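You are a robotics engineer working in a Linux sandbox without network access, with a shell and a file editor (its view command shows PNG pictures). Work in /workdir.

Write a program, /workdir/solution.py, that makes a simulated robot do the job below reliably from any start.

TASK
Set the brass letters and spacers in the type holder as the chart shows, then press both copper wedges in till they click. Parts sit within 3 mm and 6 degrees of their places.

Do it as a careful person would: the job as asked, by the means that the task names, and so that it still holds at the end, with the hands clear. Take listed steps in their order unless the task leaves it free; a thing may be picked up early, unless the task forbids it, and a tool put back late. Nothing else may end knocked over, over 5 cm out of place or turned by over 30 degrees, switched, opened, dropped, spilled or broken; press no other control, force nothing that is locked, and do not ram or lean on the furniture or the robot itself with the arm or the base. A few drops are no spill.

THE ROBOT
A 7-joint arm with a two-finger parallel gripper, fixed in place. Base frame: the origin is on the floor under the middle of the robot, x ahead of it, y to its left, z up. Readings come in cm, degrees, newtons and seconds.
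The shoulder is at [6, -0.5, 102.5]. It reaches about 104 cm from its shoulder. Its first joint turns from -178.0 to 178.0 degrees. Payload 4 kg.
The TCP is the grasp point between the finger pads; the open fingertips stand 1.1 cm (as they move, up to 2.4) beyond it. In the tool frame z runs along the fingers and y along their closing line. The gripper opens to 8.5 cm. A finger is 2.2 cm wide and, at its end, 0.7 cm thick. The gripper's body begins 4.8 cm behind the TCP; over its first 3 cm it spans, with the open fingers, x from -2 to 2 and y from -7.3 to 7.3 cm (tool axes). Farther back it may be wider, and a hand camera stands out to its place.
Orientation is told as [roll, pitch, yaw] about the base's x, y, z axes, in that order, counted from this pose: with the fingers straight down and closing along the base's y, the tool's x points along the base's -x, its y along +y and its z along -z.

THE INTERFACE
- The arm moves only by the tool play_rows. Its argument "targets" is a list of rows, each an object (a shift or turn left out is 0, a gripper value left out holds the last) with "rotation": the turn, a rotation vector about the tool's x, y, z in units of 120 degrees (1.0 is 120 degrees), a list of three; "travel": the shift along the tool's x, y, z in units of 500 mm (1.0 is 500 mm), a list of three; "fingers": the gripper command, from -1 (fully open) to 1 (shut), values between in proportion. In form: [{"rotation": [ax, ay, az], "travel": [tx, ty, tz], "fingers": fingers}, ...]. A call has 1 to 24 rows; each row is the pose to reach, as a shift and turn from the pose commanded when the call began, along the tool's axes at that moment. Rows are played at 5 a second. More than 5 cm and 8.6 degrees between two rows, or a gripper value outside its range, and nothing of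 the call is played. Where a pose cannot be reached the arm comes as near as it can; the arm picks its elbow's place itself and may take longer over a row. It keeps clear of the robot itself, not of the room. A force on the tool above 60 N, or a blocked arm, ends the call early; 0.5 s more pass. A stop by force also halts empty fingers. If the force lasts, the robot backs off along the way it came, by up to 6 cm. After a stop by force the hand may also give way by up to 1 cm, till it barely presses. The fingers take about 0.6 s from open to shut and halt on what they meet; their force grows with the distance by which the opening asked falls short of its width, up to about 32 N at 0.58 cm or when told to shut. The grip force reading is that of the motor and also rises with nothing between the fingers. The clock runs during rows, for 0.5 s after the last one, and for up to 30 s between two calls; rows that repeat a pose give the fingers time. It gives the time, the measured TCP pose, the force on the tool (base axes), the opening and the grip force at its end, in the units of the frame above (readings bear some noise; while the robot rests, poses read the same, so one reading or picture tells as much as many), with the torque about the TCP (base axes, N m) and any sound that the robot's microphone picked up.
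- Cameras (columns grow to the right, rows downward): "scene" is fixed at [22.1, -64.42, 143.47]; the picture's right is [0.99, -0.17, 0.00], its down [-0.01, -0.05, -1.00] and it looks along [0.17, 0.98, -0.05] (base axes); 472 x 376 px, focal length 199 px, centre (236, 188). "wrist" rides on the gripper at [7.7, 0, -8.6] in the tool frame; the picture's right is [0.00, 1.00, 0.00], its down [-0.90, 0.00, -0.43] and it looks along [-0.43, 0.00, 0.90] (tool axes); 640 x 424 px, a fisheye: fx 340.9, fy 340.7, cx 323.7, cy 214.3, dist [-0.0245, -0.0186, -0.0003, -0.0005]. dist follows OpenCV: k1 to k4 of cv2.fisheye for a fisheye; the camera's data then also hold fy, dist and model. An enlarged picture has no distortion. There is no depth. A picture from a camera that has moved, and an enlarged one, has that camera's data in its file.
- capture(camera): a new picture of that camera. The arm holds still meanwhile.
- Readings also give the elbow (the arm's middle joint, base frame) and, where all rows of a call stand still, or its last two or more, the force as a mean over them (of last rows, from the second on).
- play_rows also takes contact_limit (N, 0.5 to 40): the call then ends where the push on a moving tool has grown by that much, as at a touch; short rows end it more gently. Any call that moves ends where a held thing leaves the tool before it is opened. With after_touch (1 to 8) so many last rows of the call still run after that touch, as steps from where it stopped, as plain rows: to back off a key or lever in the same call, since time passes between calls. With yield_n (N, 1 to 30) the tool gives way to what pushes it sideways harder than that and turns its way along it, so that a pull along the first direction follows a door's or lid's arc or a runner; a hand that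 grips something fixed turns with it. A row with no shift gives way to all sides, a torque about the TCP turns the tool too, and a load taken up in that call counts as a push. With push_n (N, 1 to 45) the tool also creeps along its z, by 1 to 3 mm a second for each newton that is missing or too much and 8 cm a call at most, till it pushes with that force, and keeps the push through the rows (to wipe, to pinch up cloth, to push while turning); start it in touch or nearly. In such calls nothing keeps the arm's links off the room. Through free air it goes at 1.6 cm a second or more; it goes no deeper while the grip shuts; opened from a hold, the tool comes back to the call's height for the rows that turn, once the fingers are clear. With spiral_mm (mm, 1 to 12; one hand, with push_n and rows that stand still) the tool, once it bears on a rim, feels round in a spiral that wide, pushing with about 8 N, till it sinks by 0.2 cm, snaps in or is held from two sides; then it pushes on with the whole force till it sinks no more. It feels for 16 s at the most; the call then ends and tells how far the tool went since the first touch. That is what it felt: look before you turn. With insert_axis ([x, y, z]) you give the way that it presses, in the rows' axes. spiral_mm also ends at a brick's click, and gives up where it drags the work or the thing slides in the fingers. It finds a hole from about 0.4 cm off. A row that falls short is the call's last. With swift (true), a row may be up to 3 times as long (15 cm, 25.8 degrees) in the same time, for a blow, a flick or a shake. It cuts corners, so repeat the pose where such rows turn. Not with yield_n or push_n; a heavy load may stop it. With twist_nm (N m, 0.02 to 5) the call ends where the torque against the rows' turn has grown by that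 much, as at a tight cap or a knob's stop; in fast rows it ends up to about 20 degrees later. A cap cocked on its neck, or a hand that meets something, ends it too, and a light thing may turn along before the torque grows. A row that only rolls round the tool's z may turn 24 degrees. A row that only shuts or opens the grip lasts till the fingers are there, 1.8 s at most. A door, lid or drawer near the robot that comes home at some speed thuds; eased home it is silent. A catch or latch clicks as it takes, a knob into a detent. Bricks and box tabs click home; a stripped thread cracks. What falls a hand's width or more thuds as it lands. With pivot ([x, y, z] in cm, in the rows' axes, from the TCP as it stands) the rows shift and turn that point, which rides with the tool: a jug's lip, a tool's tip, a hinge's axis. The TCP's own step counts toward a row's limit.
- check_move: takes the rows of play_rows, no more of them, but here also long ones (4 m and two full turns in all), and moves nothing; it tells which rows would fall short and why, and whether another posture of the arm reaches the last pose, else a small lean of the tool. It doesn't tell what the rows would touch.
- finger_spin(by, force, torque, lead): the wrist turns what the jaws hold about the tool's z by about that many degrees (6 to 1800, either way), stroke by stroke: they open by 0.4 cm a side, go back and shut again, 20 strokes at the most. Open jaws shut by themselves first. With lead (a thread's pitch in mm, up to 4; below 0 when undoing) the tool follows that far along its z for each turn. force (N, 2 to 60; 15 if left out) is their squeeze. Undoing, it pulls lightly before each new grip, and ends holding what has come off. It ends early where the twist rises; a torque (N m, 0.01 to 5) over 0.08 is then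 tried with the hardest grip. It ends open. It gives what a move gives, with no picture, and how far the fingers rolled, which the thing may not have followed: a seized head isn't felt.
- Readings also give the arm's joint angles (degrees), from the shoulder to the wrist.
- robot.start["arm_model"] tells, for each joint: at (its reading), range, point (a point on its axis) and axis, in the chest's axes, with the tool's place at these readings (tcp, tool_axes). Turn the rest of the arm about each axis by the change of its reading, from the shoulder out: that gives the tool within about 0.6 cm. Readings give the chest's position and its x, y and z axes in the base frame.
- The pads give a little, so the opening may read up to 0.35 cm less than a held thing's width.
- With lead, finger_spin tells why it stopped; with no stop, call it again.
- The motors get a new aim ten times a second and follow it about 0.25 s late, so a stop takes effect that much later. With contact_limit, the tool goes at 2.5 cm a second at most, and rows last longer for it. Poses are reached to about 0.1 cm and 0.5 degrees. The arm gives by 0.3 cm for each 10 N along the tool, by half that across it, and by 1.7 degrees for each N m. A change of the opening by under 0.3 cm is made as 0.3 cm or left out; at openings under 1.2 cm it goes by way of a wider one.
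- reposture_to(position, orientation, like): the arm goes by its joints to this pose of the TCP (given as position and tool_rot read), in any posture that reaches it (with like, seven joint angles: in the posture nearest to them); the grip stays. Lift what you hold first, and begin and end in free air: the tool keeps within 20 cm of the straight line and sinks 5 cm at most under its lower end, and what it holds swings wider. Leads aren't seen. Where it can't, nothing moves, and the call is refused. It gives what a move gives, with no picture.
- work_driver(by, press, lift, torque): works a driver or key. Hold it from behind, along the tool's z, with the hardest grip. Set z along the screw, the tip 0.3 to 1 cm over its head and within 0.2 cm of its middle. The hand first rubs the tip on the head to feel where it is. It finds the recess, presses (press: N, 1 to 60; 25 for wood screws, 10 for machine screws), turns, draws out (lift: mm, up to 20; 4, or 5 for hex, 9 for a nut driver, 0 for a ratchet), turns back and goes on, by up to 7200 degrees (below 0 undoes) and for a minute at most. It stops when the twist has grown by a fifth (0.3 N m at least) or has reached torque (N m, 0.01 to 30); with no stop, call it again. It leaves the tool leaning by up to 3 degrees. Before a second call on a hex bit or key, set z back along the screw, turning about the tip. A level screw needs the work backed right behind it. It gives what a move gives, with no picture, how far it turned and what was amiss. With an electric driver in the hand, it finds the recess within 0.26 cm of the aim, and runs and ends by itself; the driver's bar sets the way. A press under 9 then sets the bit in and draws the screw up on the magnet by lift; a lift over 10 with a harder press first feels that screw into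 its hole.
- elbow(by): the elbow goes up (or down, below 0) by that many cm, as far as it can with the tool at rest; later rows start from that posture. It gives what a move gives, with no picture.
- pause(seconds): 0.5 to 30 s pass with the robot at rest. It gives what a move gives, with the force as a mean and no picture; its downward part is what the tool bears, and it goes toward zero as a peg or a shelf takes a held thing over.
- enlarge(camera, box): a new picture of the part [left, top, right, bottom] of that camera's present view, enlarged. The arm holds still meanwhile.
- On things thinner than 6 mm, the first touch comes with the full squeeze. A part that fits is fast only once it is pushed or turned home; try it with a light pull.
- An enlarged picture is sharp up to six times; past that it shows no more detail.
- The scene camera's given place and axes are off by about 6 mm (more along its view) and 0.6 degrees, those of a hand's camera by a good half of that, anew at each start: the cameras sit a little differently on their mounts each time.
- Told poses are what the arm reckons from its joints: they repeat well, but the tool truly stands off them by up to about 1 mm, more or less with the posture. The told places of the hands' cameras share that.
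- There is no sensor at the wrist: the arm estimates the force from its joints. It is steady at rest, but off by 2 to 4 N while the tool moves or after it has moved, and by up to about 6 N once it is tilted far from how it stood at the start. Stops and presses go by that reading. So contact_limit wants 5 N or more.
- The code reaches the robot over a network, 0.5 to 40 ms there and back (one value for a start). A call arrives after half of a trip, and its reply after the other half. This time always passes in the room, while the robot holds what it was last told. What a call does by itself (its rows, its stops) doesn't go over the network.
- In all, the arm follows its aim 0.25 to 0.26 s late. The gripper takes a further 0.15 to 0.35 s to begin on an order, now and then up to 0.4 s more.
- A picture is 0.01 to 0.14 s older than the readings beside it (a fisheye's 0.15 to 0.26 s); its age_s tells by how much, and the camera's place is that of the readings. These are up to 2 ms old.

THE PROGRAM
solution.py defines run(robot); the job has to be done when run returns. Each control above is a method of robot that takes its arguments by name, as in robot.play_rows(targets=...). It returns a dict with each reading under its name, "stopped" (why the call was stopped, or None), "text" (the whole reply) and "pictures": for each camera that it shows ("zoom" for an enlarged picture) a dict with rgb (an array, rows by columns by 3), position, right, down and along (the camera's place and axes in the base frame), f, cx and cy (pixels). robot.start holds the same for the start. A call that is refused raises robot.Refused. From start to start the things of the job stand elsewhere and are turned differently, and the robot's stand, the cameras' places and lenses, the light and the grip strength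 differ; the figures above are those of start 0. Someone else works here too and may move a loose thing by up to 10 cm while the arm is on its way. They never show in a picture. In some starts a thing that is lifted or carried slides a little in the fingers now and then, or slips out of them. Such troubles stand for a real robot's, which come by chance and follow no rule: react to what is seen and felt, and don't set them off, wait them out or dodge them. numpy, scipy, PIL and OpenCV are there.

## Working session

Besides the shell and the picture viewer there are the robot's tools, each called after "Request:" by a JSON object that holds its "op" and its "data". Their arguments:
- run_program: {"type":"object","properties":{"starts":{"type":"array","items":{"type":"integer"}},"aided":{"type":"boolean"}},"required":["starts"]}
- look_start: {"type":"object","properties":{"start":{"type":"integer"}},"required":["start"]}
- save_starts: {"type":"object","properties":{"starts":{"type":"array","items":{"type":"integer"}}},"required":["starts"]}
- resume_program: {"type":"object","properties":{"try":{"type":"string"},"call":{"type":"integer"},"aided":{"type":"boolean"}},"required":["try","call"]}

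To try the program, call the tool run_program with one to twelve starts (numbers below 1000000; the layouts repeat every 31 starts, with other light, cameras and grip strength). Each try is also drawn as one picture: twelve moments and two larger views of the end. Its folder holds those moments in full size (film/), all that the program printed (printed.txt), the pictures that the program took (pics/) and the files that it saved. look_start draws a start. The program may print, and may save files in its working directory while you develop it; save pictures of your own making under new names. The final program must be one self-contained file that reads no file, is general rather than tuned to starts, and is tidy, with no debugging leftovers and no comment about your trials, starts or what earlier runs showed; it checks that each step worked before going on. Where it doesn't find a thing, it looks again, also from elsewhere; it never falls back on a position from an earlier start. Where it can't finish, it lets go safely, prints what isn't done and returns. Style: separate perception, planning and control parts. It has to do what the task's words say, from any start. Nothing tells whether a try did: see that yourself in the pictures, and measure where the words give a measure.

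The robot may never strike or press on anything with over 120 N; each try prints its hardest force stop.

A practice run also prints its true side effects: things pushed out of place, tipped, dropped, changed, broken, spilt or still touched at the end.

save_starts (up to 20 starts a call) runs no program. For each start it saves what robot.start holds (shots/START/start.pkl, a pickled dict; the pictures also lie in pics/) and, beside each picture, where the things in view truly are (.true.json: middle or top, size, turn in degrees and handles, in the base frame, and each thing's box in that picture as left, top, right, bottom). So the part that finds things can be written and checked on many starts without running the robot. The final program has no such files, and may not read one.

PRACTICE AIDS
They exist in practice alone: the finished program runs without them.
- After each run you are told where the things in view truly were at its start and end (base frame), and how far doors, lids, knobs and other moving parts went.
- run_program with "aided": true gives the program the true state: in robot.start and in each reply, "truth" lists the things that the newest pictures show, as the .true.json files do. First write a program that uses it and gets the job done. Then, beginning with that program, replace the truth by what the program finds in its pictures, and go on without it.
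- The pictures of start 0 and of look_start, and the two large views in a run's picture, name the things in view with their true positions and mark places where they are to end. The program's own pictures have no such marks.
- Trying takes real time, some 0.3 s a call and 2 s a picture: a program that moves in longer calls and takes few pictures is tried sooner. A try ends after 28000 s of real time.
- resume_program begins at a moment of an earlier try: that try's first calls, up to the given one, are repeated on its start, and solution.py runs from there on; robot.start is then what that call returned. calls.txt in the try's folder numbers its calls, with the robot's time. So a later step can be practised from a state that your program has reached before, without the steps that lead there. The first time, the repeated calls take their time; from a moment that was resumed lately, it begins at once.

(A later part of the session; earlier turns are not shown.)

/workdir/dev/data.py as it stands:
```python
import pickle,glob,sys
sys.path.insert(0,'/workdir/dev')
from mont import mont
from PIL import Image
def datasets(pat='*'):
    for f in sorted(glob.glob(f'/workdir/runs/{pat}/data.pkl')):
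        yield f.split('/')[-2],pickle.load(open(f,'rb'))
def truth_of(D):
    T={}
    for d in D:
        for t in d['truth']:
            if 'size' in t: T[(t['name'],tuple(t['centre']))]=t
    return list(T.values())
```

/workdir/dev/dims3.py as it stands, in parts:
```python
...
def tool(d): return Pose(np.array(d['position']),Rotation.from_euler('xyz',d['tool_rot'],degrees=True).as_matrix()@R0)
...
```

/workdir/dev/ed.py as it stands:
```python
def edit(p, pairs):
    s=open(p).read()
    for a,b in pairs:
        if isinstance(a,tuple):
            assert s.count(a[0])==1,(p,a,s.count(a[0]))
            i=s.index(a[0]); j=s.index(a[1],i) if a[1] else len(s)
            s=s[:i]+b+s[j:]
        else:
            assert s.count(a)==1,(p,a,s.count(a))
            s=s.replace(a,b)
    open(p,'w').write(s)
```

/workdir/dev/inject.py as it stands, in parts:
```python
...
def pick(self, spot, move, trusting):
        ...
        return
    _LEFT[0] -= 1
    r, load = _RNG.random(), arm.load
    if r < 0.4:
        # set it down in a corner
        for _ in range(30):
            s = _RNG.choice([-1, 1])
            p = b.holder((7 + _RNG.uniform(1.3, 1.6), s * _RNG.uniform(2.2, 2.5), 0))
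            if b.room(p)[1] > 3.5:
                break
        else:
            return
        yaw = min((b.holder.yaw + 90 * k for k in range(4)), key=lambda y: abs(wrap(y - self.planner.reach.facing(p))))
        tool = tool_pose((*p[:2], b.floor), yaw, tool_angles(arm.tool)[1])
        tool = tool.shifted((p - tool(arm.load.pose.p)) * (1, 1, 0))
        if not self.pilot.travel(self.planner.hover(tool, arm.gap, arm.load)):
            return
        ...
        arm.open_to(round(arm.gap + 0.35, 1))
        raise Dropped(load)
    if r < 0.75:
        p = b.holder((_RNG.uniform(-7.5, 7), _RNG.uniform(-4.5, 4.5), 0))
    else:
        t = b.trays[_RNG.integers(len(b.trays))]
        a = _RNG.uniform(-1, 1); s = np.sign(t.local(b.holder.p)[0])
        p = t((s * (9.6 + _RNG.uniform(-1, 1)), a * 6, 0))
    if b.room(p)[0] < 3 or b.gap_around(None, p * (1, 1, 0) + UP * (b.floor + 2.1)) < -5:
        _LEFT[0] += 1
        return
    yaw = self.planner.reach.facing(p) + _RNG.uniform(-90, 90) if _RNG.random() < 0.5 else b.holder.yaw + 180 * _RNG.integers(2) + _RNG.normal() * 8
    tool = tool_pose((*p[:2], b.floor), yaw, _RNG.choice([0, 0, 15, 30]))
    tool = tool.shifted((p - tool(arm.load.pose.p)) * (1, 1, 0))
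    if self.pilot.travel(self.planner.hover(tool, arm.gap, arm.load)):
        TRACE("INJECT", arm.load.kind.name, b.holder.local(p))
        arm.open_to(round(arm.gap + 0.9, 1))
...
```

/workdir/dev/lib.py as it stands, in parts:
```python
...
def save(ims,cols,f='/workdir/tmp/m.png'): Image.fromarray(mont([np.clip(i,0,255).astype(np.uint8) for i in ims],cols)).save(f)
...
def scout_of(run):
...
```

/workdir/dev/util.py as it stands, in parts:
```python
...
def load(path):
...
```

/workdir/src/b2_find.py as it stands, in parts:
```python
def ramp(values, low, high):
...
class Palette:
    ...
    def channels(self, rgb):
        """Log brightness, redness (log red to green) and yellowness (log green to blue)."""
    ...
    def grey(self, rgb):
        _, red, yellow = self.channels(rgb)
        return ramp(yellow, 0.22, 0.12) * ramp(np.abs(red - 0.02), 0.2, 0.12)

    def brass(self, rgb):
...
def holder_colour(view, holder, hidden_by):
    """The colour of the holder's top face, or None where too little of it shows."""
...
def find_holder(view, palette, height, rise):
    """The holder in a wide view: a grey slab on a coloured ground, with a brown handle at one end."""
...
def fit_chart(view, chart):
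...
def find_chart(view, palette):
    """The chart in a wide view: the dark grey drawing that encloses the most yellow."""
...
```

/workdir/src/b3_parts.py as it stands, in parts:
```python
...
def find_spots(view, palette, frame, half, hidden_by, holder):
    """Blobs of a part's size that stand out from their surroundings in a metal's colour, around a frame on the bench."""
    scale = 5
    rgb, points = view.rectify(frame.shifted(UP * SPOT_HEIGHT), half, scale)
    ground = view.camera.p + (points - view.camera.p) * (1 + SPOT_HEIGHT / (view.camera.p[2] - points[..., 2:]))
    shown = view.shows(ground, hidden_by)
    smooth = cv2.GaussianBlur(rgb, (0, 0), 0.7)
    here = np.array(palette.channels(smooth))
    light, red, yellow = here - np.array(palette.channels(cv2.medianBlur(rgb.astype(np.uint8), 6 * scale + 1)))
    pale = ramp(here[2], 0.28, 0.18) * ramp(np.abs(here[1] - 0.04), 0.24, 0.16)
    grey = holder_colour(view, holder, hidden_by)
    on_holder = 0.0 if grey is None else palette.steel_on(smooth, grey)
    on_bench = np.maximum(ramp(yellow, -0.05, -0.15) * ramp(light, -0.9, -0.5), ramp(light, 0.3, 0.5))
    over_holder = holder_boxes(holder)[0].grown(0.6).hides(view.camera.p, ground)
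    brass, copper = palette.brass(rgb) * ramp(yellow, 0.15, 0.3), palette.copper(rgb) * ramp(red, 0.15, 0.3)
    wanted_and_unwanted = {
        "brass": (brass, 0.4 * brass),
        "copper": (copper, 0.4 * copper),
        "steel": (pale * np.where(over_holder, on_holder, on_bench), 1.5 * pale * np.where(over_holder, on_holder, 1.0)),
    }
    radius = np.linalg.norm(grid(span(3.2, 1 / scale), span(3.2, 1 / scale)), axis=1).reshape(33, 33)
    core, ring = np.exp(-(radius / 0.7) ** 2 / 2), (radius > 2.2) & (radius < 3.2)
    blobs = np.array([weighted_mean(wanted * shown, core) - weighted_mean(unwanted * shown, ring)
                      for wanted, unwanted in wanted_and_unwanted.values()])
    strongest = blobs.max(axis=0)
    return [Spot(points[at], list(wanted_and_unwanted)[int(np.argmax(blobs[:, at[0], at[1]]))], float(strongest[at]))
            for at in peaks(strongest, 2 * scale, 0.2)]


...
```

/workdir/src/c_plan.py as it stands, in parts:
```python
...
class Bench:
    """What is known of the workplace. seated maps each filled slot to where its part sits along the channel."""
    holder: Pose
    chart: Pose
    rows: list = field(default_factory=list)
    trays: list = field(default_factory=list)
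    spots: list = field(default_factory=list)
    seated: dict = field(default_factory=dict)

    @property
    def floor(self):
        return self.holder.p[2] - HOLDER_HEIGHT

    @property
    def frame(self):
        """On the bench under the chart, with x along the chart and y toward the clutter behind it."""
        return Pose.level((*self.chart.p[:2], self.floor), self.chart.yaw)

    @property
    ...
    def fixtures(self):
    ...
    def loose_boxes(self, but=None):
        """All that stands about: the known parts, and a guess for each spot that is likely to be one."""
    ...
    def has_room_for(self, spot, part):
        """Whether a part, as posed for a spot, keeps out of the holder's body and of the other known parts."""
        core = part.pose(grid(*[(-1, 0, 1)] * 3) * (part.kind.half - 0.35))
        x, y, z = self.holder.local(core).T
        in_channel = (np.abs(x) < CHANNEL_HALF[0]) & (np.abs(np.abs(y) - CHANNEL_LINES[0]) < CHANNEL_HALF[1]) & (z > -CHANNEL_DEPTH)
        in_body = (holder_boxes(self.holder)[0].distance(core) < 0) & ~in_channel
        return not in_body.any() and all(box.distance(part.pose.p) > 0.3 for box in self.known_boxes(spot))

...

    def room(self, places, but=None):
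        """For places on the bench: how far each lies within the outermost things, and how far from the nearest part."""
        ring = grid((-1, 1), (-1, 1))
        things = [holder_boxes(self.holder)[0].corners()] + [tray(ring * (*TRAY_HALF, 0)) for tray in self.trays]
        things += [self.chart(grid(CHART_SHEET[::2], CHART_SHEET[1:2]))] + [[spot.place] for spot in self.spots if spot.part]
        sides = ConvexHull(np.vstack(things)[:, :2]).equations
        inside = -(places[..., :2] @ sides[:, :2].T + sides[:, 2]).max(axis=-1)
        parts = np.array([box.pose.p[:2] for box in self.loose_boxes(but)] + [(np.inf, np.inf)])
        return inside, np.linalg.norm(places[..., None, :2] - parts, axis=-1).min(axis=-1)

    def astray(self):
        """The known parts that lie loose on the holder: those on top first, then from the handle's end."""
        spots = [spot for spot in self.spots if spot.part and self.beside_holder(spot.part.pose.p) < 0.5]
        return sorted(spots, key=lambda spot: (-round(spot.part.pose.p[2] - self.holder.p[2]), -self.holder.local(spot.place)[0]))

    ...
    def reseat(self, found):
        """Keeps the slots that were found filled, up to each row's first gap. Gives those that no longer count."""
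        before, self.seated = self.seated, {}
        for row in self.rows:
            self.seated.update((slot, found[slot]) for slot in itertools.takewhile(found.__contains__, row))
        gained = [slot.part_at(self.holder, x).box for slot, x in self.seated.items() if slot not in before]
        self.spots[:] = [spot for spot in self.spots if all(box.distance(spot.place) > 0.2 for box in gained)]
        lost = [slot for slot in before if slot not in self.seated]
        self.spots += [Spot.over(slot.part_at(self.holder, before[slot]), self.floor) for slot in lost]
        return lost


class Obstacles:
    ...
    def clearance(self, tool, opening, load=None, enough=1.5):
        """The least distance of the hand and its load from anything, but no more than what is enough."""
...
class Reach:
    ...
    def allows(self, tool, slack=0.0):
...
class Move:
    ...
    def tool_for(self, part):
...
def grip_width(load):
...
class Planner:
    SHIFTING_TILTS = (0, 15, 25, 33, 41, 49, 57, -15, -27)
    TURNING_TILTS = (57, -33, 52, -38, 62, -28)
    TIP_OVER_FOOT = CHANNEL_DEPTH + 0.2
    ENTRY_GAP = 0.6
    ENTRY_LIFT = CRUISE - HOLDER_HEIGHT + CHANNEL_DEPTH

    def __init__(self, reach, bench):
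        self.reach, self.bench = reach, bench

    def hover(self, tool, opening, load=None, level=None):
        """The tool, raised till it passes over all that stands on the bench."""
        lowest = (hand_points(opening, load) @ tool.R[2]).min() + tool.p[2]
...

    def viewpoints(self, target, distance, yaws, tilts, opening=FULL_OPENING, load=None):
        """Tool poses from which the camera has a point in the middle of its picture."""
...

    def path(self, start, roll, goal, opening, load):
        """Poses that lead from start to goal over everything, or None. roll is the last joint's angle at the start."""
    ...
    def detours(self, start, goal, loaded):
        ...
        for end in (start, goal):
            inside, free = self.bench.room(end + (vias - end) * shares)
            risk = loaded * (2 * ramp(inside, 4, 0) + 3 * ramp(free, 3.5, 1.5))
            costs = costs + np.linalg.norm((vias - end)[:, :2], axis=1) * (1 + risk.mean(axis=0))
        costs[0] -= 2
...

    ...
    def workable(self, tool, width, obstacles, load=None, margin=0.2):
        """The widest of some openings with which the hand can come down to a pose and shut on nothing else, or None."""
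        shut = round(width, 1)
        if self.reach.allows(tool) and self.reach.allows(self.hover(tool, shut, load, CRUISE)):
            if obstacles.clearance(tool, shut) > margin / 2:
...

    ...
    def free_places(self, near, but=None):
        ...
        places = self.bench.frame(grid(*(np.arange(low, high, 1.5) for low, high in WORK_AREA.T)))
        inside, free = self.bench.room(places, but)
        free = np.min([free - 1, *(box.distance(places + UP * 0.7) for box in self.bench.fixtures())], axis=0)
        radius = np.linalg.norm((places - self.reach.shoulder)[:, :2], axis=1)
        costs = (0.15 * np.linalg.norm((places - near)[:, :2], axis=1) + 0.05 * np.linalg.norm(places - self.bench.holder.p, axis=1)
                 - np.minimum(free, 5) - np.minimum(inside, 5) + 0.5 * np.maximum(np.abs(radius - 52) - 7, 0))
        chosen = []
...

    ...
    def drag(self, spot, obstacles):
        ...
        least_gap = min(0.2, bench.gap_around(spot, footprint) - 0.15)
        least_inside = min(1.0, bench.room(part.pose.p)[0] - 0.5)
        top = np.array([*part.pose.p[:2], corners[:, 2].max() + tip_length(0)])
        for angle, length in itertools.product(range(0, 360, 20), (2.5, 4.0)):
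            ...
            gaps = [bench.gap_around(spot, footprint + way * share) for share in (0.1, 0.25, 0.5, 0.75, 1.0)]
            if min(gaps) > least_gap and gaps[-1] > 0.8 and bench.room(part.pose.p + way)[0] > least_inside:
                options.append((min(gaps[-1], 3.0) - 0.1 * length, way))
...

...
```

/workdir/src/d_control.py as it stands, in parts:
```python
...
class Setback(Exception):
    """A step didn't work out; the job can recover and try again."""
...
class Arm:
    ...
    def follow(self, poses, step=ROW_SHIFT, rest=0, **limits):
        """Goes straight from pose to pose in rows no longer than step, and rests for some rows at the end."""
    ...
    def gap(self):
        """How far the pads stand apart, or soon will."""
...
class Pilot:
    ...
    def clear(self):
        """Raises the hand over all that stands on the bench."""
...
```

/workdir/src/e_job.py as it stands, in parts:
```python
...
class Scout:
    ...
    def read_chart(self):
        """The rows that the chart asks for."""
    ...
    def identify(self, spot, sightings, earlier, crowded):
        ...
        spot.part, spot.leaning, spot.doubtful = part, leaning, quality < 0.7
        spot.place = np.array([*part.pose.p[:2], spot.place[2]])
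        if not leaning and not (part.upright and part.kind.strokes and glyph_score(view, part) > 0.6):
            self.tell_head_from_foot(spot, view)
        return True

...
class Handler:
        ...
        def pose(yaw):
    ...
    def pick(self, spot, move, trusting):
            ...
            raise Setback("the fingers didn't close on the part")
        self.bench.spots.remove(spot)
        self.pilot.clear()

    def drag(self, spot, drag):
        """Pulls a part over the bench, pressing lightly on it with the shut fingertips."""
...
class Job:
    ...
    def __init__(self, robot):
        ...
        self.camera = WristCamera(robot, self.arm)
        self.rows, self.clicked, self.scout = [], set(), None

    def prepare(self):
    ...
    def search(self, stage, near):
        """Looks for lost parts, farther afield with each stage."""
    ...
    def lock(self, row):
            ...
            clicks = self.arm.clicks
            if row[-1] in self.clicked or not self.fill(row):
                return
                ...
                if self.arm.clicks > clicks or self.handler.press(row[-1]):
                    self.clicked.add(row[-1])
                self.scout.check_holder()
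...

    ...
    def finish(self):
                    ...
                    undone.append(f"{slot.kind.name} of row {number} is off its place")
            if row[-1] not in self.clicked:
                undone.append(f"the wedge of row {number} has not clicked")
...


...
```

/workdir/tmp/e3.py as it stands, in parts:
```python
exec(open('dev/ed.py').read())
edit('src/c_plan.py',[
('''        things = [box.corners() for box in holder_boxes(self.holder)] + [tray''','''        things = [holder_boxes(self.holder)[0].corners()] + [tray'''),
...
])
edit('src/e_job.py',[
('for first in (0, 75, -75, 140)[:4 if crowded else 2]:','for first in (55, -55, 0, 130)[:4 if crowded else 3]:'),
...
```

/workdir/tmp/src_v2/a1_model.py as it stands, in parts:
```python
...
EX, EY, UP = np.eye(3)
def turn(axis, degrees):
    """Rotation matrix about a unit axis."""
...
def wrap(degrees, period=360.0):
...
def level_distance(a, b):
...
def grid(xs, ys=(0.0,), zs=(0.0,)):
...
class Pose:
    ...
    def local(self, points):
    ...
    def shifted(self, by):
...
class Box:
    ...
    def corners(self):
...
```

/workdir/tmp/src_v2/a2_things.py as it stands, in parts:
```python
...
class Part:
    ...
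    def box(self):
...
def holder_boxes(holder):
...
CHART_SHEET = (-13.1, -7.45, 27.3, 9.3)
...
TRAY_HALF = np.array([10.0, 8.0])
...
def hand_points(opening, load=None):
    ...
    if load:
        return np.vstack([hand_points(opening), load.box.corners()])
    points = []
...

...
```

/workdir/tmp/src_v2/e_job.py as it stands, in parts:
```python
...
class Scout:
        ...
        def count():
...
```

View /workdir/tmp/m.png

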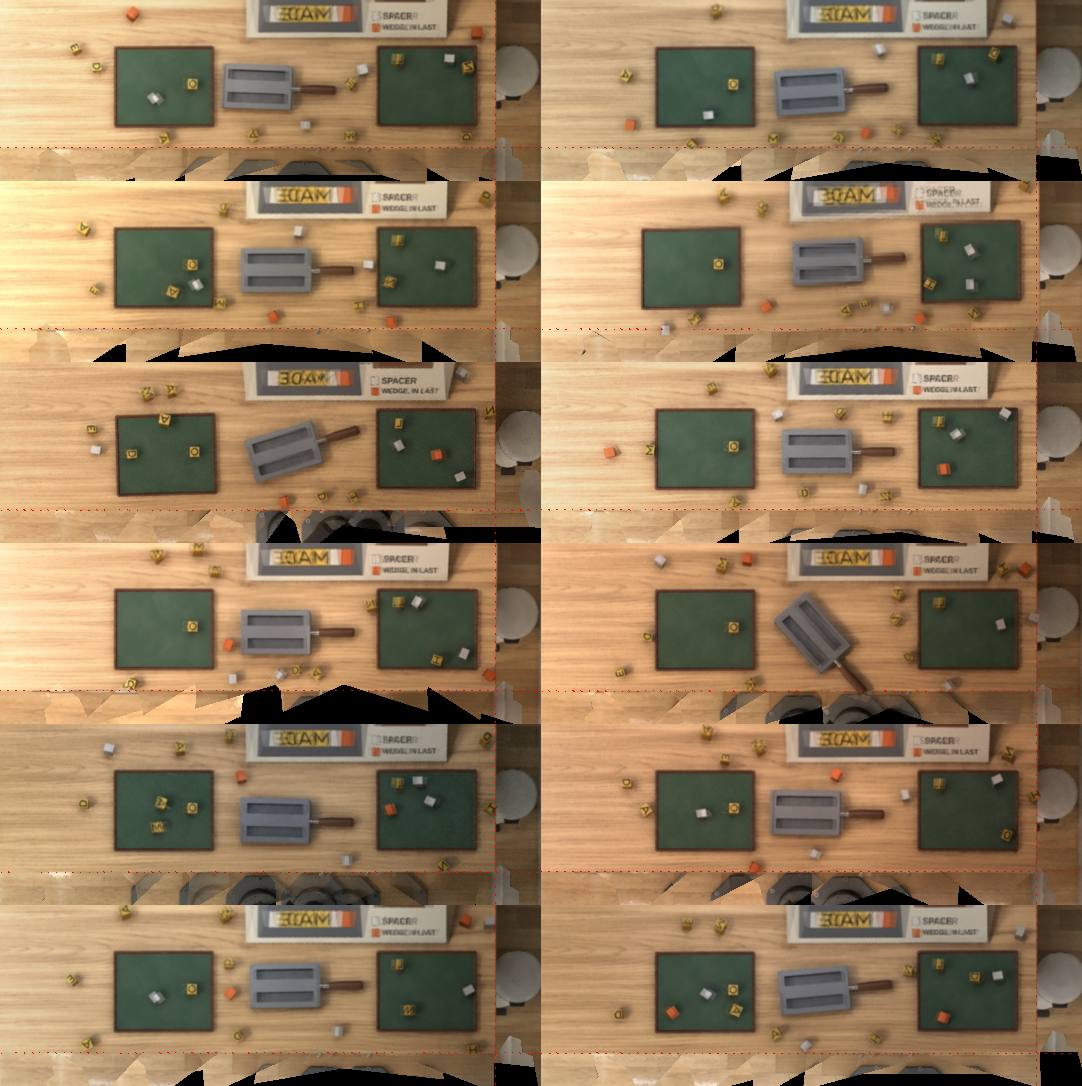

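```bash
cd /workdir && sed -n '260,300p' runs/021_start66/log.txt | grep -v "\] holder 0.[789]" | cut -c1-190; cat src/a1_model.py | sed -n 1,155p
```

```text
[1249 p184] SETBACK a part doesn't sit in its channel
[1254 p186] exam1 steel 1.0 [  0.03 -17.46   1.4 ] 0.91
[1272 p189]   tumbled spacer [26.54 36.24 90.85] [ 1.   -0.   -0.07] 0.82
[1272 p189] exam steel 1.0 [ -0.97 -17.86   1.4 ] ('spacer', [26.54, 36.24, 90.85]), (-0.1), -119) 0.82 True
[1273 p189] move spacer [26.54 36.24 90.85] open 3.3 [-197.   -0.] ([15.87, 45.01, 89.2 ]), [-12.,   4.]))
[1281 p190] track spacer 0.71 0.56
[1306 p190] down 1.66
[1312 p191] holder 0.29 [-0.51 -0.34  0.  ] 2.9
[1318 p193] seat sp 0.93 -0.00 +0.02 | D 0.86 +0.02 +0.00 | N 0.92 +0.03 +0.00 | A 0.91 +0.03 +0.06 | H 0.90 +0.03 -0.00 | sp 0.90 +0.05 +0.01 | we 0.70 +0.05 -0.01 | sp 0.93 -0.01 -0.02 | E
[1321 p194] seat M 0.38 +0.16 +0.49 | sp 0.53 +0.59 -0.32
[1323 p195] seat M 0.38 +0.01 +0.50 | sp 0.59 -0.14 -0.28
[1323 p195] SETBACK a part doesn't sit in its channel
[1330 p197] gone brass [ -2.96 -17.85   1.4 ] 1.0
[1335 p199] exam brass 1.0 [-13.99 -17.72   1.4 ] ('M', [17.22, 44.63, 89.6 ]), (1.0), 165) 0.82 False
[1341 p201] gone steel [-21.47 -27.81   1.4 ] 0.63
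[1341 p201] move M [17.22 44.63 89.6 ] open 3.4 [-15.  -0.] None
[1345 p202] track M 0.75 0.87
[1361 p204] held M steady 0.70 slid 0.74 [-0. -0.  0.] 0.0
[1370 p204] in M 0 0 0 left 0.08
[1372 p204] slide 0.13
[1379 p205] seat sp 0.88 -0.01 +0.02 | D 0.85 +0.02 +0.00 | N 0.91 +0.03 -0.00 | A 0.91 +0.03 +0.06 | H 0.91 +0.03 -0.00 | sp 0.94 +0.04 +0.01 | we 0.71 +0.12 -0.01 | sp 0.89 -0.02 -0.01 | E
[1385 p207] gone steel [ 12.52 -28.18   1.4 ] 0.49
[1394 p210] exam steel 0.44 [ 16.78 -28.39   1.4 ] ('spacer', [32.01, 14.2 , 89.5 ]), (1.0), 135) 0.0 False
[1397 p211] gone steel [ 16.78 -28.39   1.4 ] 0.44
[1405 p213] gone steel [-33.21 -28.51   1.4 ] 0.39
[1413 p215] gone steel [ -9.8 -28.    1.4] 0.27
[1421 p218] exam steel 0.62 [-15.85 -18.92   1.4 ] ('spacer', [15.32, 45.13, 89.5 ]), (1.0), 167) 0.84 False
[1421 p218]   head 0.29
[1421 p218] move spacer [15.32 45.13 89.5 ] open 3.4 [-193.   -0.] None
[1426 p219] track spacer 0.84 0.93
[1437 p221] held spacer steady 0.79 slid 0.89 [-0.05 -0.    0.08] 1.1
[1447 p221] in spacer 0 0 0 left 0.04
[1451 p221] slide 0.13
[1458 p222] seat sp 0.89 -0.01 +0.02 | D 0.85 +0.02 -0.00 | N 0.91 +0.03 +0.00 | A 0.91 +0.03 +0.06 | H 0.90 +0.03 +0.00 | sp 0.94 +0.04 +0.02 | we 0.74 +0.12 -0.01 | sp 0.90 -0.01 -0.00 | E
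"""Sets brass type, spacers and wedges in a type holder as its chart shows.

Lengths are in cm, angles in degrees, forces in N, all in the base frame unless a name says otherwise.
The file has five parts: models, perception, planning, control and the job itself.
"""
import itertools
from dataclasses import dataclass, field
from functools import cached_property, lru_cache

import cv2
import numpy as np
from scipy.optimize import least_squares
from scipy.spatial import ConvexHull
from scipy.spatial.transform import Rotation

# ======================================================================================
# Models: geometry of the things and of the hand
# ======================================================================================

EX, EY, UP = np.eye(3)


def turn(axis, degrees):
    """Rotation matrix about a unit axis."""
    return Rotation.from_rotvec(np.asarray(axis, float) * np.radians(degrees)).as_matrix()


def wrap(degrees, period=360.0):
    return (degrees + period / 2) % period - period / 2


def heading(vector):
    return float(np.degrees(np.arctan2(vector[1], vector[0])))


def angle_between(a, b):
    return float(np.degrees(np.arccos(np.clip(a @ b / np.linalg.norm(a) / np.linalg.norm(b), -1, 1))))


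def level_distance(a, b):
    return float(np.hypot(a[0] - b[0], a[1] - b[1]))


def grid(xs, ys=(0.0,), zs=(0.0,)):
    return np.array(list(itertools.product(xs, ys, zs)), float)


def span(half, step):
    count = int(round(half / step))
    return np.arange(-count, count + 1) * step


@dataclass(frozen=True, eq=False)
class Pose:
    p: np.ndarray
    R: np.ndarray

    def __call__(self, points):
        return np.asarray(points, float) @ self.R.T + self.p

    def __matmul__(self, other):
        return Pose(self(other.p), self.R @ other.R)

    def local(self, points):
        return (np.asarray(points, float) - self.p) @ self.R

    def inverse(self):
        return Pose(-self.p @ self.R, self.R.T)

    def shifted(self, by):
        return Pose(self.p + by, self.R)

    def nudged(self, step):
        """Shifted by step[:3] and turned about its own origin by step[3:] (radians)."""
        return Pose(self.p + step[:3], Rotation.from_rotvec(step[3:]).as_matrix() @ self.R)

    @property
    def yaw(self):
        return heading(self.R[:, 0])

    @staticmethod
    def level(p, yaw):
        return Pose(np.array(p, float), turn(UP, yaw))


@dataclass(frozen=True, eq=False)
class Box:
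    pose: Pose
    half: np.ndarray

    @staticmethod
    def between(low, high, frame):
        low, high = np.array(low, float), np.array(high, float)
        return Box(Pose(frame((low + high) / 2), frame.R), np.abs(high - low) / 2)

    def grown(self, by):
        return Box(self.pose, self.half + by)

    def corners(self):
        return self.pose(grid((-1, 1), (-1, 1), (-1, 1)) * self.half)

    def distance(self, points):
        """Signed distance of points to the box."""
        out = np.abs(self.pose.local(points)) - self.half
        return np.linalg.norm(np.maximum(out, 0), axis=-1) + np.minimum(out.max(axis=-1), 0)

    def hides(self, eye, points):
        """Which points lie behind or in the box, seen from the eye."""
        start = self.pose.local(eye)
        way = self.pose.local(points) - start
        way = np.where(np.abs(way) < 1e-9, 1e-9, way)
        near, far = (-self.half - start) / way, (self.half - start) / way
        enter, leave = np.minimum(near, far).max(axis=-1), np.maximum(near, far).min(axis=-1)
        return (enter < leave) & (enter < 1) & (leave > 0)


class Outline:
    """Straight edges of a thing, cut into short pieces that can be sought in a picture."""

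    def __init__(self, edges, piece):
        """edges: (start, end, normal of one face, normal of the other face)."""
        rows = []
        for start, end, one, other in edges:
            length = np.linalg.norm(end - start)
            count = max(1, int(round(length / piece)))
            for at in (np.arange(count) + 0.5) / count:
                rows.append((start + (end - start) * at, (end - start) / count / 2, one, other))
        self.middle, self.reach, self.one, self.other = (np.array(column, float) for column in zip(*rows))
        self.sharp = np.sum(self.one * self.other, axis=1) < 0.3

    def seen(self, eye):
        """The pieces that show as edges from a point given in the thing's frame."""
        sight = eye - self.middle
        one, other = np.sum(sight * self.one, axis=1) > 0, np.sum(sight * self.other, axis=1) > 0
        return (one != other) | (one & other & self.sharp)

    @staticmethod
    def of_solid(corners, piece):
        hull = ConvexHull(corners)
        edges = []
        for face, neighbours in enumerate(hull.neighbors):
            for other in neighbours[neighbours > face]:
                normals = hull.equations[[face, other], :3]
                if normals[0] @ normals[1] < 0.9999:
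                    edges.append((*corners[np.intersect1d(hull.simplices[face], hull.simplices[other])], *normals))
        return Outline(edges, piece)

    @staticmethod
    def of_rectangles(rectangles, piece, z=0.0):
        """rectangles: (left, bottom, right, top) in a plane across z."""
        edges = []
        for left, bottom, right, top in rectangles:
            ring = np.array([(left, bottom, z), (right, bottom, z), (right, top, z), (left, top, z)], float)
            edges += [(ring[k - 1], ring[k], UP, np.zeros(3)) for k in range(4)]
        return Outline(edges, piece)
```

```bash
cd /workdir && cp -r src tmp/src_v3 && cat > tmp/e1.py <<'E'
exec(open('dev/ed.py').read())
edit('src/b2_find.py',[
('''        return ramp(yellow, 0.22, 0.12) * ramp(np.abs(red - 0.02), 0.2, 0.12)
''','''        return ramp(yellow, 0.28, 0.18) * ramp(np.abs(red - 0.05), 0.22, 0.14)
'''),
])
edit('src/b3_parts.py',[
('''    here = np.array(palette.channels(smooth))
    light, red, yellow = here - np.array(palette.channels(cv2.medianBlur(rgb.astype(np.uint8), 6 * scale + 1)))
    pale = ramp(here[2], 0.28, 0.18) * ramp(np.abs(here[1] - 0.04), 0.24, 0.16)
    grey = holder_colour(view, holder, hidden_by)
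''','''    around = cv2.medianBlur(rgb.astype(np.uint8), 6 * scale + 1)
    light, red, yellow = np.array(palette.channels(smooth)) - palette.channels(around)
    pale, grey = palette.grey(smooth), holder_colour(view, holder, hidden_by)
'''),
])
edit('src/a1_model.py',[
('''    def distance(self, points):
        """Signed distance of points to the box."""''','''    def lattice(self):
        """The corners and the middles of the edges, of the faces and of the box."""
        return self.pose(grid(*[(-1, 0, 1)] * 3) * self.half)

    def distance(self, points):
        """Signed distance of points to the box."""'''),
])
edit('src/a2_things.py',[
('load.box.corners()])','load.box.lattice()])'),
])
edit('src/c_plan.py',[
('''    """What is known of the workplace. seated maps each filled slot to where its part sits along the channel."""
''','''    """What is known of the workplace.

    seated maps each filled slot to where its part sits along the channel, clicked holds the slots of the wedges that
    have clicked, and borne the places where the bench has been seen to bear a part.
    """
'''),
('''    seated: dict = field(default_factory=dict)
''','''    seated: dict = field(default_factory=dict)
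    clicked: set = field(default_factory=set)
    borne: list = field(default_factory=list)
'''),
('''        core = part.pose(grid(*[(-1, 0, 1)] * 3) * (part.kind.half - 0.35))
''','''        core = Box(part.pose, part.kind.half - 0.35).lattice()
'''),
(('''    def room(self, places, but=None):''','''    def astray(self):'''),
'''    def extent(self):
        """The low and high corner, in the bench's frame, of the rectangle round all that the bench has been seen to bear."""
        things = [holder_boxes(self.holder)[0].corners(), self.chart(grid(CHART_SHEET[::2], CHART_SHEET[1:2])), *self.borne,
                  *(tray(grid((-1, 1), (-1, 1)) * (*TRAY_HALF, 0)) for tray in self.trays)]
        at = self.frame.local(np.vstack(things))[:, :2]
        return at.min(axis=0), at.max(axis=0)

    def inside(self, places):
        """How far places lie within the bench's known extent."""
        (low, high), at = self.extent(), self.frame.local(places)[..., :2]
        return np.minimum(at - low, high - at).min(axis=-1)

    def way_in(self, place, depth):
        """The shortest shift that brings a place so far within the bench's known extent."""
        (low, high), at = self.extent(), self.frame.local(place)[:2]
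        return self.frame.R[:, :2] @ (np.clip(at, low + depth, high - depth) - at)

    def apart(self, places, but=None):
        """How far places lie from the nearest part."""
        parts = np.array([box.pose.p[:2] for box in self.loose_boxes(but)] + [(np.inf, np.inf)])
        return np.linalg.norm(places[..., None, :2] - parts, axis=-1).min(axis=-1)

'''),
('''        """Keeps the slots that were found filled, up to each row's first gap. Gives those that no longer count."""
        before, self.seated = self.seated, {}
        for row in self.rows:
            self.seated.update((slot, found[slot]) for slot in itertools.takewhile(found.__contains__, row))
''','''        """Keeps the slots that are locked or were found filled, up to each row's first gap. Gives those that no longer count."""
        before, self.seated = self.seated, {}
        for row in self.rows:
            filled = {**before, **found} if row[-1] in self.clicked else found
            self.seated.update((slot, filled[slot]) for slot in itertools.takewhile(filled.__contains__, row))
'''),
('''            inside, free = self.bench.room(end + (vias - end) * shares)
            risk = loaded * (2 * ramp(inside, 4, 0) + 3 * ramp(free, 3.5, 1.5))
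''','''            places = end + (vias - end) * shares
            risk = loaded * 3 * (ramp(self.bench.inside(places), self.WELL_INSIDE, 1) + ramp(self.bench.apart(places), 3.5, 1.5))
'''),
('''    ENTRY_GAP = 0.6
''','''    WELL_INSIDE = 6.0
    ENTRY_GAP = 0.6
'''),
('''    def viewpoints(self,''','''    def lift_off(self, tool, opening, load):
        """Poses that take a load up. Near an edge of the bench, they lead in from there as soon as the load is free."""
        obstacles, way = self.bench.obstacles(), self.bench.way_in(tool(load.pose.p), self.WELL_INSIDE)
        for share, height in itertools.product((1.0, 0.6) if np.linalg.norm(way) > 1 else (), (0.7, 1.4, 2.1, 2.8, 3.5)):
            free, end = tool.shifted(UP * height), self.hover(tool.shifted(UP * height + way * share), opening, load)
            sweep = [Pose(p, tool.R) for p in np.linspace(free.p, end.p, 16)]
            if self.reach.allows(end) and all(obstacles.clearance(pose, opening, load) > 0.45 for pose in sweep):
                return [free, free, end]
        return [self.hover(tool, opening, load)]

    def viewpoints(self,'''),
('''        shut = round(width, 1)
        if self''','''        shut = round(grip_width(load) if load else width, 1)
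        if self'''),
('''        inside, free = self.bench.room(places, but)
        free = np.min([free - 1, *(box.distance(places + UP * 0.7) for box in self.bench.fixtures())], axis=0)
''','''        inside, apart = self.bench.inside(places), self.bench.apart(places, but)
        free = np.min([apart - 1, *(box.distance(places + UP * 0.7) for box in self.bench.fixtures())], axis=0)
'''),
('''- np.minimum(inside, 5) +''','''- np.minimum(inside, self.WELL_INSIDE + 1) +'''),
('''        least_inside = min(1.0, bench.room(part.pose.p)[0] - 0.5)
''','''        least_inside = min(1.0, bench.inside(part.pose.p) - 0.3)
'''),
('''bench.room(part.pose.p + way)[0] > least_inside''','''bench.inside(part.pose.p + way) > least_inside'''),
])
edit('src/e_job.py',[
('''        spot.place = np.array([*part.pose.p[:2], spot.place[2]])
''','''        spot.place = np.array([*part.pose.p[:2], spot.place[2]])
        bench.borne.append(spot.place)
'''),
('''        self.bench.spots.remove(spot)
        self.pilot.clear()
''','''        self.bench.spots.remove(spot)
        if not arm.follow(self.planner.lift_off(arm.tool, arm.gap, arm.load), 1.3):
            raise Setback("the arm was stopped while it lifted a part")
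'''),
('''        self.rows, self.clicked, self.scout = [], set(), None
''','''        self.rows, self.scout = [], None
'''),
('''            if row[-1] in self.clicked or not''','''            if row[-1] in self.bench.clicked or not'''),
('''self.clicked.add(row[-1])''','''self.bench.clicked.add(row[-1])'''),
('''            if row[-1] not in self.clicked:''','''            if row[-1] not in self.bench.clicked:'''),
])
edit('dev/inject.py',[('b.room(p)[1] > 3.5','b.apart(p) > 3.5'),('b.room(p)[0] < 3','b.inside(p) < 4')])
E
python3 tmp/e1.py && grep -n "room(" src/*.py dev/*.py; cat dev/plan_test.py | head -80; cat dev/spots_test.py | head -60
```

```text
dev/drag_test.py:21:                seq+='X'; print('X',b.holder.local(part.pose.p),level_heading(part.pose)-b.holder.yaw,b.room(part.pose.p,s),b.frame.local(p),[round(b.gap_around(s,part.pose.p+turn(UP,a)[:,0]*2.5),1) for a in range(0,360,45)],[round(b.room(part.pose.p+turn(UP,a)[:,0]*2.5)[0],1) for a in range(0,360,45)]); break
exec(open('/workdir/dev/lib.py').read())
import time
st=pickle.load(open('shots/0/start.pkl','rb')); reach=Reach(st)
KN={k.name.lower():k for k in LETTERS}
def kind_of(n): return SPACER if n=='spacer' else WEDGE if 'wedge' in n else KN[n.split()[1]]
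def bench_of(name,D):
    H=true_holder(D); views=[view_of(name,d) for d in D if d['tag']=='survey']; pal=Palette(views[2])
    ch=next(c for v in views[2:]+views if (c:=find_chart(v,pal)))
    b=Bench(H,ch); b.trays=find_trays(views,pal,Pose.level(b.frame((-9,-14,0)),ch.yaw),(53,18),b.floor)
    for t in truth_of(D):
        if t['size'][0]<3:
            k=kind_of(t['name']); R=turn(UP,t['yaw'])@(turn(EY,90) if t['tilt']>45 else np.eye(3))
            p=Part.resting(k,R,t['centre'],t['foot_top_z'][0]); b.spots.append(Spot(np.array([*p.pose.p[:2],89.9]),k.metal,1,p,pending=False))
    return b
if __name__=='__main__':
  for name,D in datasets():
    b=bench_of(name,D); pl=Planner(reach,b); out=[]; t0=time.time()
    for s in list(b.spots):
        if s.part.kind.name in 'LO': continue
        slot=Slot(s.part.kind,0,-2.1525); orig=s.part; seq=''
        start=next(pl.viewpoints(b.holder.p,20,[reach.facing(b.holder.p)],(0,50)))
        vp=next(pl.viewpoints(s.place,20,[reach.facing(s.place)+o for o in (0,25,-25,50,-50,80,-80)],(0,48,12,38)),None)
        if vp is None or pl.path(start,reach.joints(start)[0][6],vp,8.5,None) is None: seq+='!view'
        for k in range(4):
            t1=time.time(); m=pl.next_move(s,slot)
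            if m is None: seq+='X'; break
            h=pl.hover(m.tool,m.opening)
            if pl.path(start,reach.joints(start)[0][6],h,m.opening,None) is None: seq+='!p1'
            w=round(grip_width(m.load),1); h=pl.hover(m.tool,w,m.load)
            g=pl.hover(m.tool_for(m.goal),w,m.load) if m.goal else m.tool_for(slot.part_at(b.holder,-3,pl.ENTRY_LIFT))
            b.spots.remove(s); P=pl.path(h,reach.joints(h)[0][6],g,w,m.load); b.spots.append(s)
            if P is None: seq+='!p2'
            if time.time()-t1>3: seq+='(%.0fs)'%(time.time()-t1)
            if not m.goal: seq+='I'; break
            seq+='%s%d'%('f' if m.goal.upright!=s.part.upright else 'm',round(tool_angles(m.tool)[1])); s.part=m.goal; s.place=m.goal.pose.p
        s.part=orig; s.place=orig.pose.p; out.append(orig.kind.name[0]+':'+seq)
    print(name,len(b.trays),' '.join(out),'%.0fs'%(time.time()-t0))
exec(open('/workdir/dev/lib.py').read())
import re
for run in sys.argv[1:]:
    get=load_pics(run); L=open(f'/workdir/runs/{run}/log.txt').read().split('\n')
    cal=[l for l in L if '] cal ' in l][-1]; n=[float(x) for x in re.findall(r'-?\d+\.?\d*(?:e-?\d+)?',cal.split('] cal')[1])]
    holder=Pose.level(n[6:9],n[9])
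    p0=int(re.search(r'p(\d+)',[l for l in L if '] chart' in l][0]).group(1)); p1=int(re.search(r'p(\d+)',[l for l in L if '] trays' in l][0]).group(1))
    pal=Palette(get(1)); chart=find_chart(get(p0-1),pal); chart=fit_chart(get(p0),chart)[0]
    b=Bench(holder,chart)
    true=[np.array([float(x) for x in re.findall(r'-?\d+\.?\d*',l.split("'spacer',")[1].split(']')[0])]) for l in L if 'exam steel' in l and 'spacer' in l and float(l.split()[-2])>0.78][:4]
    sc=Scout.__new__(Scout); sc.bench=b; sc.palette=pal
    for k in range(p0+1,p1+1):
        v=get(k); t=v.on_level(v.centre,b.floor)
        b.add_spots(sc.spots_in(v,t,(24,22)))
    T=[s for s in b.spots if s.metal=='steel' and any(level_distance(s.place,t)<2 for t in true)]
    print(run,'true',[round(s.strength,2) for s in T],'phantom',[(round(s.strength,2),*b.frame.local(s.place)[:2].round().astype(int).tolist()) for s in b.spots if s.metal=='steel' and s not in T],'others',sorted(round(s.strength,2) for s in b.spots if s.metal!='steel'))
    # close views near the edge
    mx=[]
    for l in L:
        if ('gone steel' in l or 'exam steel' in l) and re.search(r' -2[89]\.',l):
            k=int(re.search(r'p(\d+)',l).group(1))-('exam' in l); v=get(k)
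            if v.dist is None: continue
            t=v.on_level(v.centre,b.floor); mx.append(max([s.strength for s in sc.spots_in(v,t,(10,10)) if s.metal=='steel' and b.frame.local(s.place)[1]<-27.3],default=0))
            if len(mx)>25: break
    print('   close',np.round(mx,2))
```

```bash
cd /workdir && python3 - <<'E'
exec(open('dev/ed.py').read())
edit('dev/plan_test.py',[("    return b\n","    b.borne=[s.place for s in b.spots]\n    return b\n"),
("h=pl.hover(m.tool,w,m.load)\n","b.spots.remove(s); LO=pl.lift_off(m.tool,w,m.load); b.spots.append(s); h=LO[-1]\n            if b.inside(s.place)<4: seq+='<%.0f:%.1f,%.0f>'%(b.inside(s.place),LO[0].p[2]-m.tool.p[2],level_distance(h.p,m.tool.p))\n"),
("g=pl.hover(m.tool_for(m.goal),w,m.load) if m.goal else","g=pl.hover(m.tool_for(m.goal),w,m.load) if m.goal else"),
("            if not m.goal: seq+='I'; break\n","            if not isinstance(m,Move) or not m.goal: seq+='I'; break\n"),
])
edit('dev/drag_test.py',[("b.room(part.pose.p,s)","b.inside(part.pose.p)"),("b.room(part.pose.p+turn(UP,a)[:,0]*2.5)[0]","b.inside(part.pose.p+turn(UP,a)[:,0]*2.5)")])
E
cat > dev/first_test.py <<'E'
exec(open('/workdir/dev/lib.py').read())
import os
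from multiprocessing import Pool
def one(run):
    try:
        sc,get,L=scout_of(run)
    except Exception as e:
        return run,'ERR %r'%e
    v=get(1); pal=sc.palette
    ch=find_chart(v,pal); h=ch and find_holder(v,pal,ch(EY*CHART_SHEET[1])[2]+2,2.0)
    p0=int(re.search(r'p(\d+)',[l for l in L if '] chart' in l][0]).group(1))
    c=get(p0); chart,q=fit_chart(c,sc.bench.chart); rows=read_chart(c,chart,pal)
    return run,'chart %s holder %s q %.2f %s'%(ch and np.round(ch.p-chart.p,1),h and (np.round(h.p-sc.bench.holder.p,1),round(wrap(h.yaw-sc.bench.holder.yaw),1)),q,rows and '/'.join(''.join(s.kind.name[0] for s in r) for r in rows))
runs=sorted(d for d in os.listdir('/workdir/runs') if d[:3]>='017' and os.path.exists(f'/workdir/runs/{d}/pics.pkl'))
with Pool(2) as p:
    for run,r in p.imap(one,runs): print(run,r)
E
(time python3 dev/first_test.py) 2>&1 | head -40; (time python3 dev/plan_test.py) 2>&1 | cut -c1-260 | head -30
```

```text
017_start6 chart [ 0.9  0.3 -0.5] holder (array([ 0.7,  0.3, -0.7]), 0.2) q 0.65 sDNAHsw/sEDAMsw
018_start0 chart [0.6 0.5 0.2] holder (array([0.5, 0.4, 0. ]), -0.0) q 0.68 sDNAHsw/sEDAMsw
018_start1 chart [-0.1  0.3  0.6] holder (array([-0.2,  0.2,  0.2]), 0.7) q 0.71 sDNAHsw/sEDAMsw
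018_start2 chart [ 0.4 -0.3  0.8] holder (array([ 0.2, -0.3,  0.6]), -0.2) q 0.67 sDNAHsw/sEDAMsw
018_start3 chart [0.2 0.4 0.3] holder (array([-0.1,  0.3,  0. ]), 2.5) q 0.67 sDNAHsw/sEDAMsw
019_start8 chart [-0.2 -0.2  0.9] holder (array([-0.3, -0.2,  0.8]), -0.1) q 0.68 sDNAHsw/sEDAMsw
019_start9 chart [-0.1 -0.1  0.4] holder (array([-0.1, -0. ,  0.2]), -0.0) q 0.69 sDNAHsw/sEDAMsw
020_start1 chart [-0.2  0.2  0.6] holder (array([-0.1,  0.1,  0.1]), 0.6) q 0.69 sDNAHsw/sEDAMsw
020_start10 chart [-0.1  0.1 -0.1] holder (array([-0.1,  0.1, -0.4]), 0.1) q 0.68 sDNAHsw/sEDAMsw
020_start11 chart [-0.2 -0.2 -0.2] holder (array([-0.2, -0.1, -0.4]), -0.1) q 0.68 sDNAHsw/sEDAMsw
020_start5 chart [ 0.1  0.  -0.3] holder (array([ 0.1,  0. , -0.5]), -0.0) q 0.69 sDNAHsw/sEDAMsw
020_start7 chart [-0.2  0.1  0.1] holder (array([-0.3,  0.1,  0. ]), -0.1) q 0.69 sDNAHsw/sEDAMsw
020_start9 chart [-0.1 -0.1  0.3] holder None q 0.71 sDNAHsw/sEDAMsw
021_start62 chart [-0.1  0.1  0.3] holder (array([-0.3,  0.1,  0.3]), -0.0) q 0.67 sDNAHsw/sEDAMsw
021_start64 chart [ 0.1 -0.2 -0.2] holder (array([-0.1, -0.1, -0.4]), -0.4) q 0.69 sDNAHsw/sEDAMsw
021_start66 chart [0.1 0.3 0. ] holder (array([ 0.1,  0.1, -0. ]), 0.3) q 0.65 sDNAHsw/sEDAMsw
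021_start69 chart [ 0.1 -0.2  0.1] holder (array([ 0.1, -0.2, -0. ]), 0.1) q 0.68 sDNAHsw/sEDAMsw
021_start71 chart [ 0.1 -0.1  0.2] holder (array([-0.1, -0. ,  0.1]), -0.0) q 0.66 sDNAHsw/sEDAMsw
021_start73 chart [-0.6  0.5 -0.3] holder (array([-0.6,  0.3, -0.2]), 0.2) q 0.70 sDNAHsw/sEDAMsw

real	0m9.109s
user	0m12.688s
sys	0m1.144s
009_start33 2 s:I D:<1:0.7,5>m15I N:I A:<0:0.7,6>m25I H:<3:0.7,3>I s:m0I s:I E:<2:0.7,4>I D:<0:0.7,8>m25I A:I M:I s:I w:<1:0.7,5>f-38I w:<0:0.7,6>m0f-33I 3s
009_start34 2 s:<1:0.7,5>I D:<3:0.7,3>m15I N:<0:1.4,6>I A:<0:0.7,6>m25I H:I s:<2:0.7,4>I s:I E:<3:0.7,3>m0I D:<0:0.7,8>m25I A:<2:0.7,4>m0I M:<2:1.4,4>I s:I w:<4:0.7,2>f57I w:<0:1.4,6>f-33I 3s
009_start36 2 s:I D:<2:0.7,4>I N:<1:0.7,5>I A:<0:0.7,6>I H:I s:<3:0.7,3>I s:<3:1.4,3>m15I E:<4:0.7,2>m15I D:I A:<0:0.7,6>m41I M:m15I s:I w:<0:0.7,6>f57I w:m0f57I 3s
009_start38 2 s:<0:0.7,6>m15I D:I N:I A:<1:0.7,5>I H:<3:0.7,3>I s:I s:<0:0.7,6>I E:<0:0.7,6>I D:I A:m0I M:<1:0.7,5>I s:<0:0.7,6>I w:<0:0.7,6>m0f-33I w:<1:2.1,6>m15f57I 3s
010_start31 2 s:I D:<4:0.7,2>m15I N:<2:2.1,4>I A:<0:1.4,6>I H:I s:m0f-28I s:<2:0.7,4>I E:<0:0.7,6>m15I D:<0:1.4,7>I A:<1:0.7,5>I M:<0:0.7,6>I s:I w:<0:0.7,6>m15f-33I w:<0:0.7,6>m15f-33I 5s
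010_start32 2 s:I D:<0:4.5,0>m15I N:<1:0.7,5>I A:<0:0.7,6>m25I H:<2:0.7,4>I s:<2:0.7,6>m15I s:I E:<0:0.7,6>I D:I A:<1:0.7,5>I M:<1:0.7,5>I s:I w:<1:0.7,6>m15f-33I w:<2:0.7,4>m0f-33I 4s
010_start35 2 s:<1:0.7,5>I D:I N:<0:0.7,6>I A:<3:0.7,3>I H:<1:0.7,5>I s:I E:<0:0.7,6>m15I D:<1:0.7,5>I A:I M:<4:0.7,2>I s:<0:0.7,6>m0I w:<0:0.7,6>f-33I s:I w:f-33I 3s
010_start37 2 s:<1:0.7,5>I D:<0:0.7,6>I N:I A:<1:0.7,5>m15I H:I s:I s:I E:I D:<3:0.7,3>I A:<2:0.7,4>I M:<0:0.7,6>m25I s:<2:0.7,4>I w:m0f-28I w:<0:0.7,7>m0f57I 4s
010_start39 2 s:<2:0.7,4>m15I D:<0:0.7,6>I N:<0:0.7,6>I A:<2:0.7,4>m0I H:<0:1.4,6>I s:I s:I E:<0:4.5,0>m15I D:<1:0.7,7>m15I A:I M:I s:<1:0.7,5>I w:m0f57I w:f-33I 3s
010_start40 2 s:I D:<0:0.7,6>I N:m15I A:<0:0.7,6>m0I H:<0:0.7,6>I s:I s:I E:I D:I A:<4:1.4,2>I M:<3:0.7,3>I s:<3:0.7,3>I w:<0:0.7,6>f-33I w:f-33I 2s
010_start41 2 s:I D:I N:I A:<2:0.7,5>m15I H:<0:0.7,7>I s:<4:0.7,2>I s:I E:<0:0.7,6>m25I D:<3:0.7,3>I A:<0:0.7,6>m33I M:<1:0.7,5>m33I s:<0:0.7,7>m15I w:f57I w:<2:0.7,4>f-33I 3s
010_start42 2 s:I D:<0:0.7,6>m25I N:I A:I H:<1:0.7,5>I s:<0:0.7,6>I s:I E:<0:0.7,6>m33I D:I A:<2:0.7,4>I M:<0:0.7,6>m25I s:<0:0.7,8>I w:m15f-33I w:f-33I 3s

real	0m43.661s
user	0m41.920s
sys	0m0.375s
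```

```bash
cd /workdir && head -3 runs/020_start9/log.txt | cut -c1-150; head -3 runs/019_start9/log.txt | cut -c1-150; cat > tmp/t9.py <<'E'
exec(open('/workdir/dev/lib.py').read())
ims=[]
for run in ('019_start9','020_start9'):
    sc,get,L=scout_of(run); v=get(1); pal=sc.palette
    ch=find_chart(v,pal); height=ch(EY*CHART_SHEET[1])[2]+2
    print(height, sc.bench.holder.p)
    _f=fit_holder
    def fit_holder(view,h,*a,**k):
        r=_f(view,h,*a,**k); print('guess',h.p,h.yaw,'->',r[0].p,r[0].yaw,r[1]); return r
    print(find_holder(v,pal,height,2.0)); fit_holder=_f
    ims+=[v.rgb,np.repeat(pal.grey(v.rgb)[...,None]*255,3,2)]
save(ims,2)
E
python3 tmp/t9.py
```

```text
[12 p3] reposture [ 87.6  -7.4  51.5 132.7 -39.   20.4  62.5] [ 31.91  -3.27   0.   131.43 -52.27  25.56  74.92]
[36 p9] cal [-0.15  0.04  0.24] [0.07 0.24 0.1 ] [36.44 35.27 90.45] -46.3
[45 p10] holder 0.87 [ 0.02 -0.02  0.  ] 0.0
[35 p8] cal [-0.2   0.04  0.2 ] [0.09 0.32 0.04] [36.44 35.25 90.48] -46.2
[43 p9] holder 0.85 [0.03 0.01 0.  ] 0.0
[49 p9] touch 0.02
90.883295174628 [36.44 35.25 90.5 ]
guess [36.51 35.15 90.88] 132.0 -> [36.29 35.23 90.72] 133.76344356516512 0.8717469204756024
Pose(p=array([36.29, 35.23, 90.72]), R=array([[ 0.69,  0.72,  0.  ],
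       [-0.72,  0.69,  0.  ],
       [ 0.  ,  0.  ,  1.  ]]))
90.93106979821656 [36.44 35.26 90.49]
guess [36.45 35.17 90.93] 132.0 -> [36.29 35.17 90.73] 133.8078529506852 0.8764411482496468
None
```

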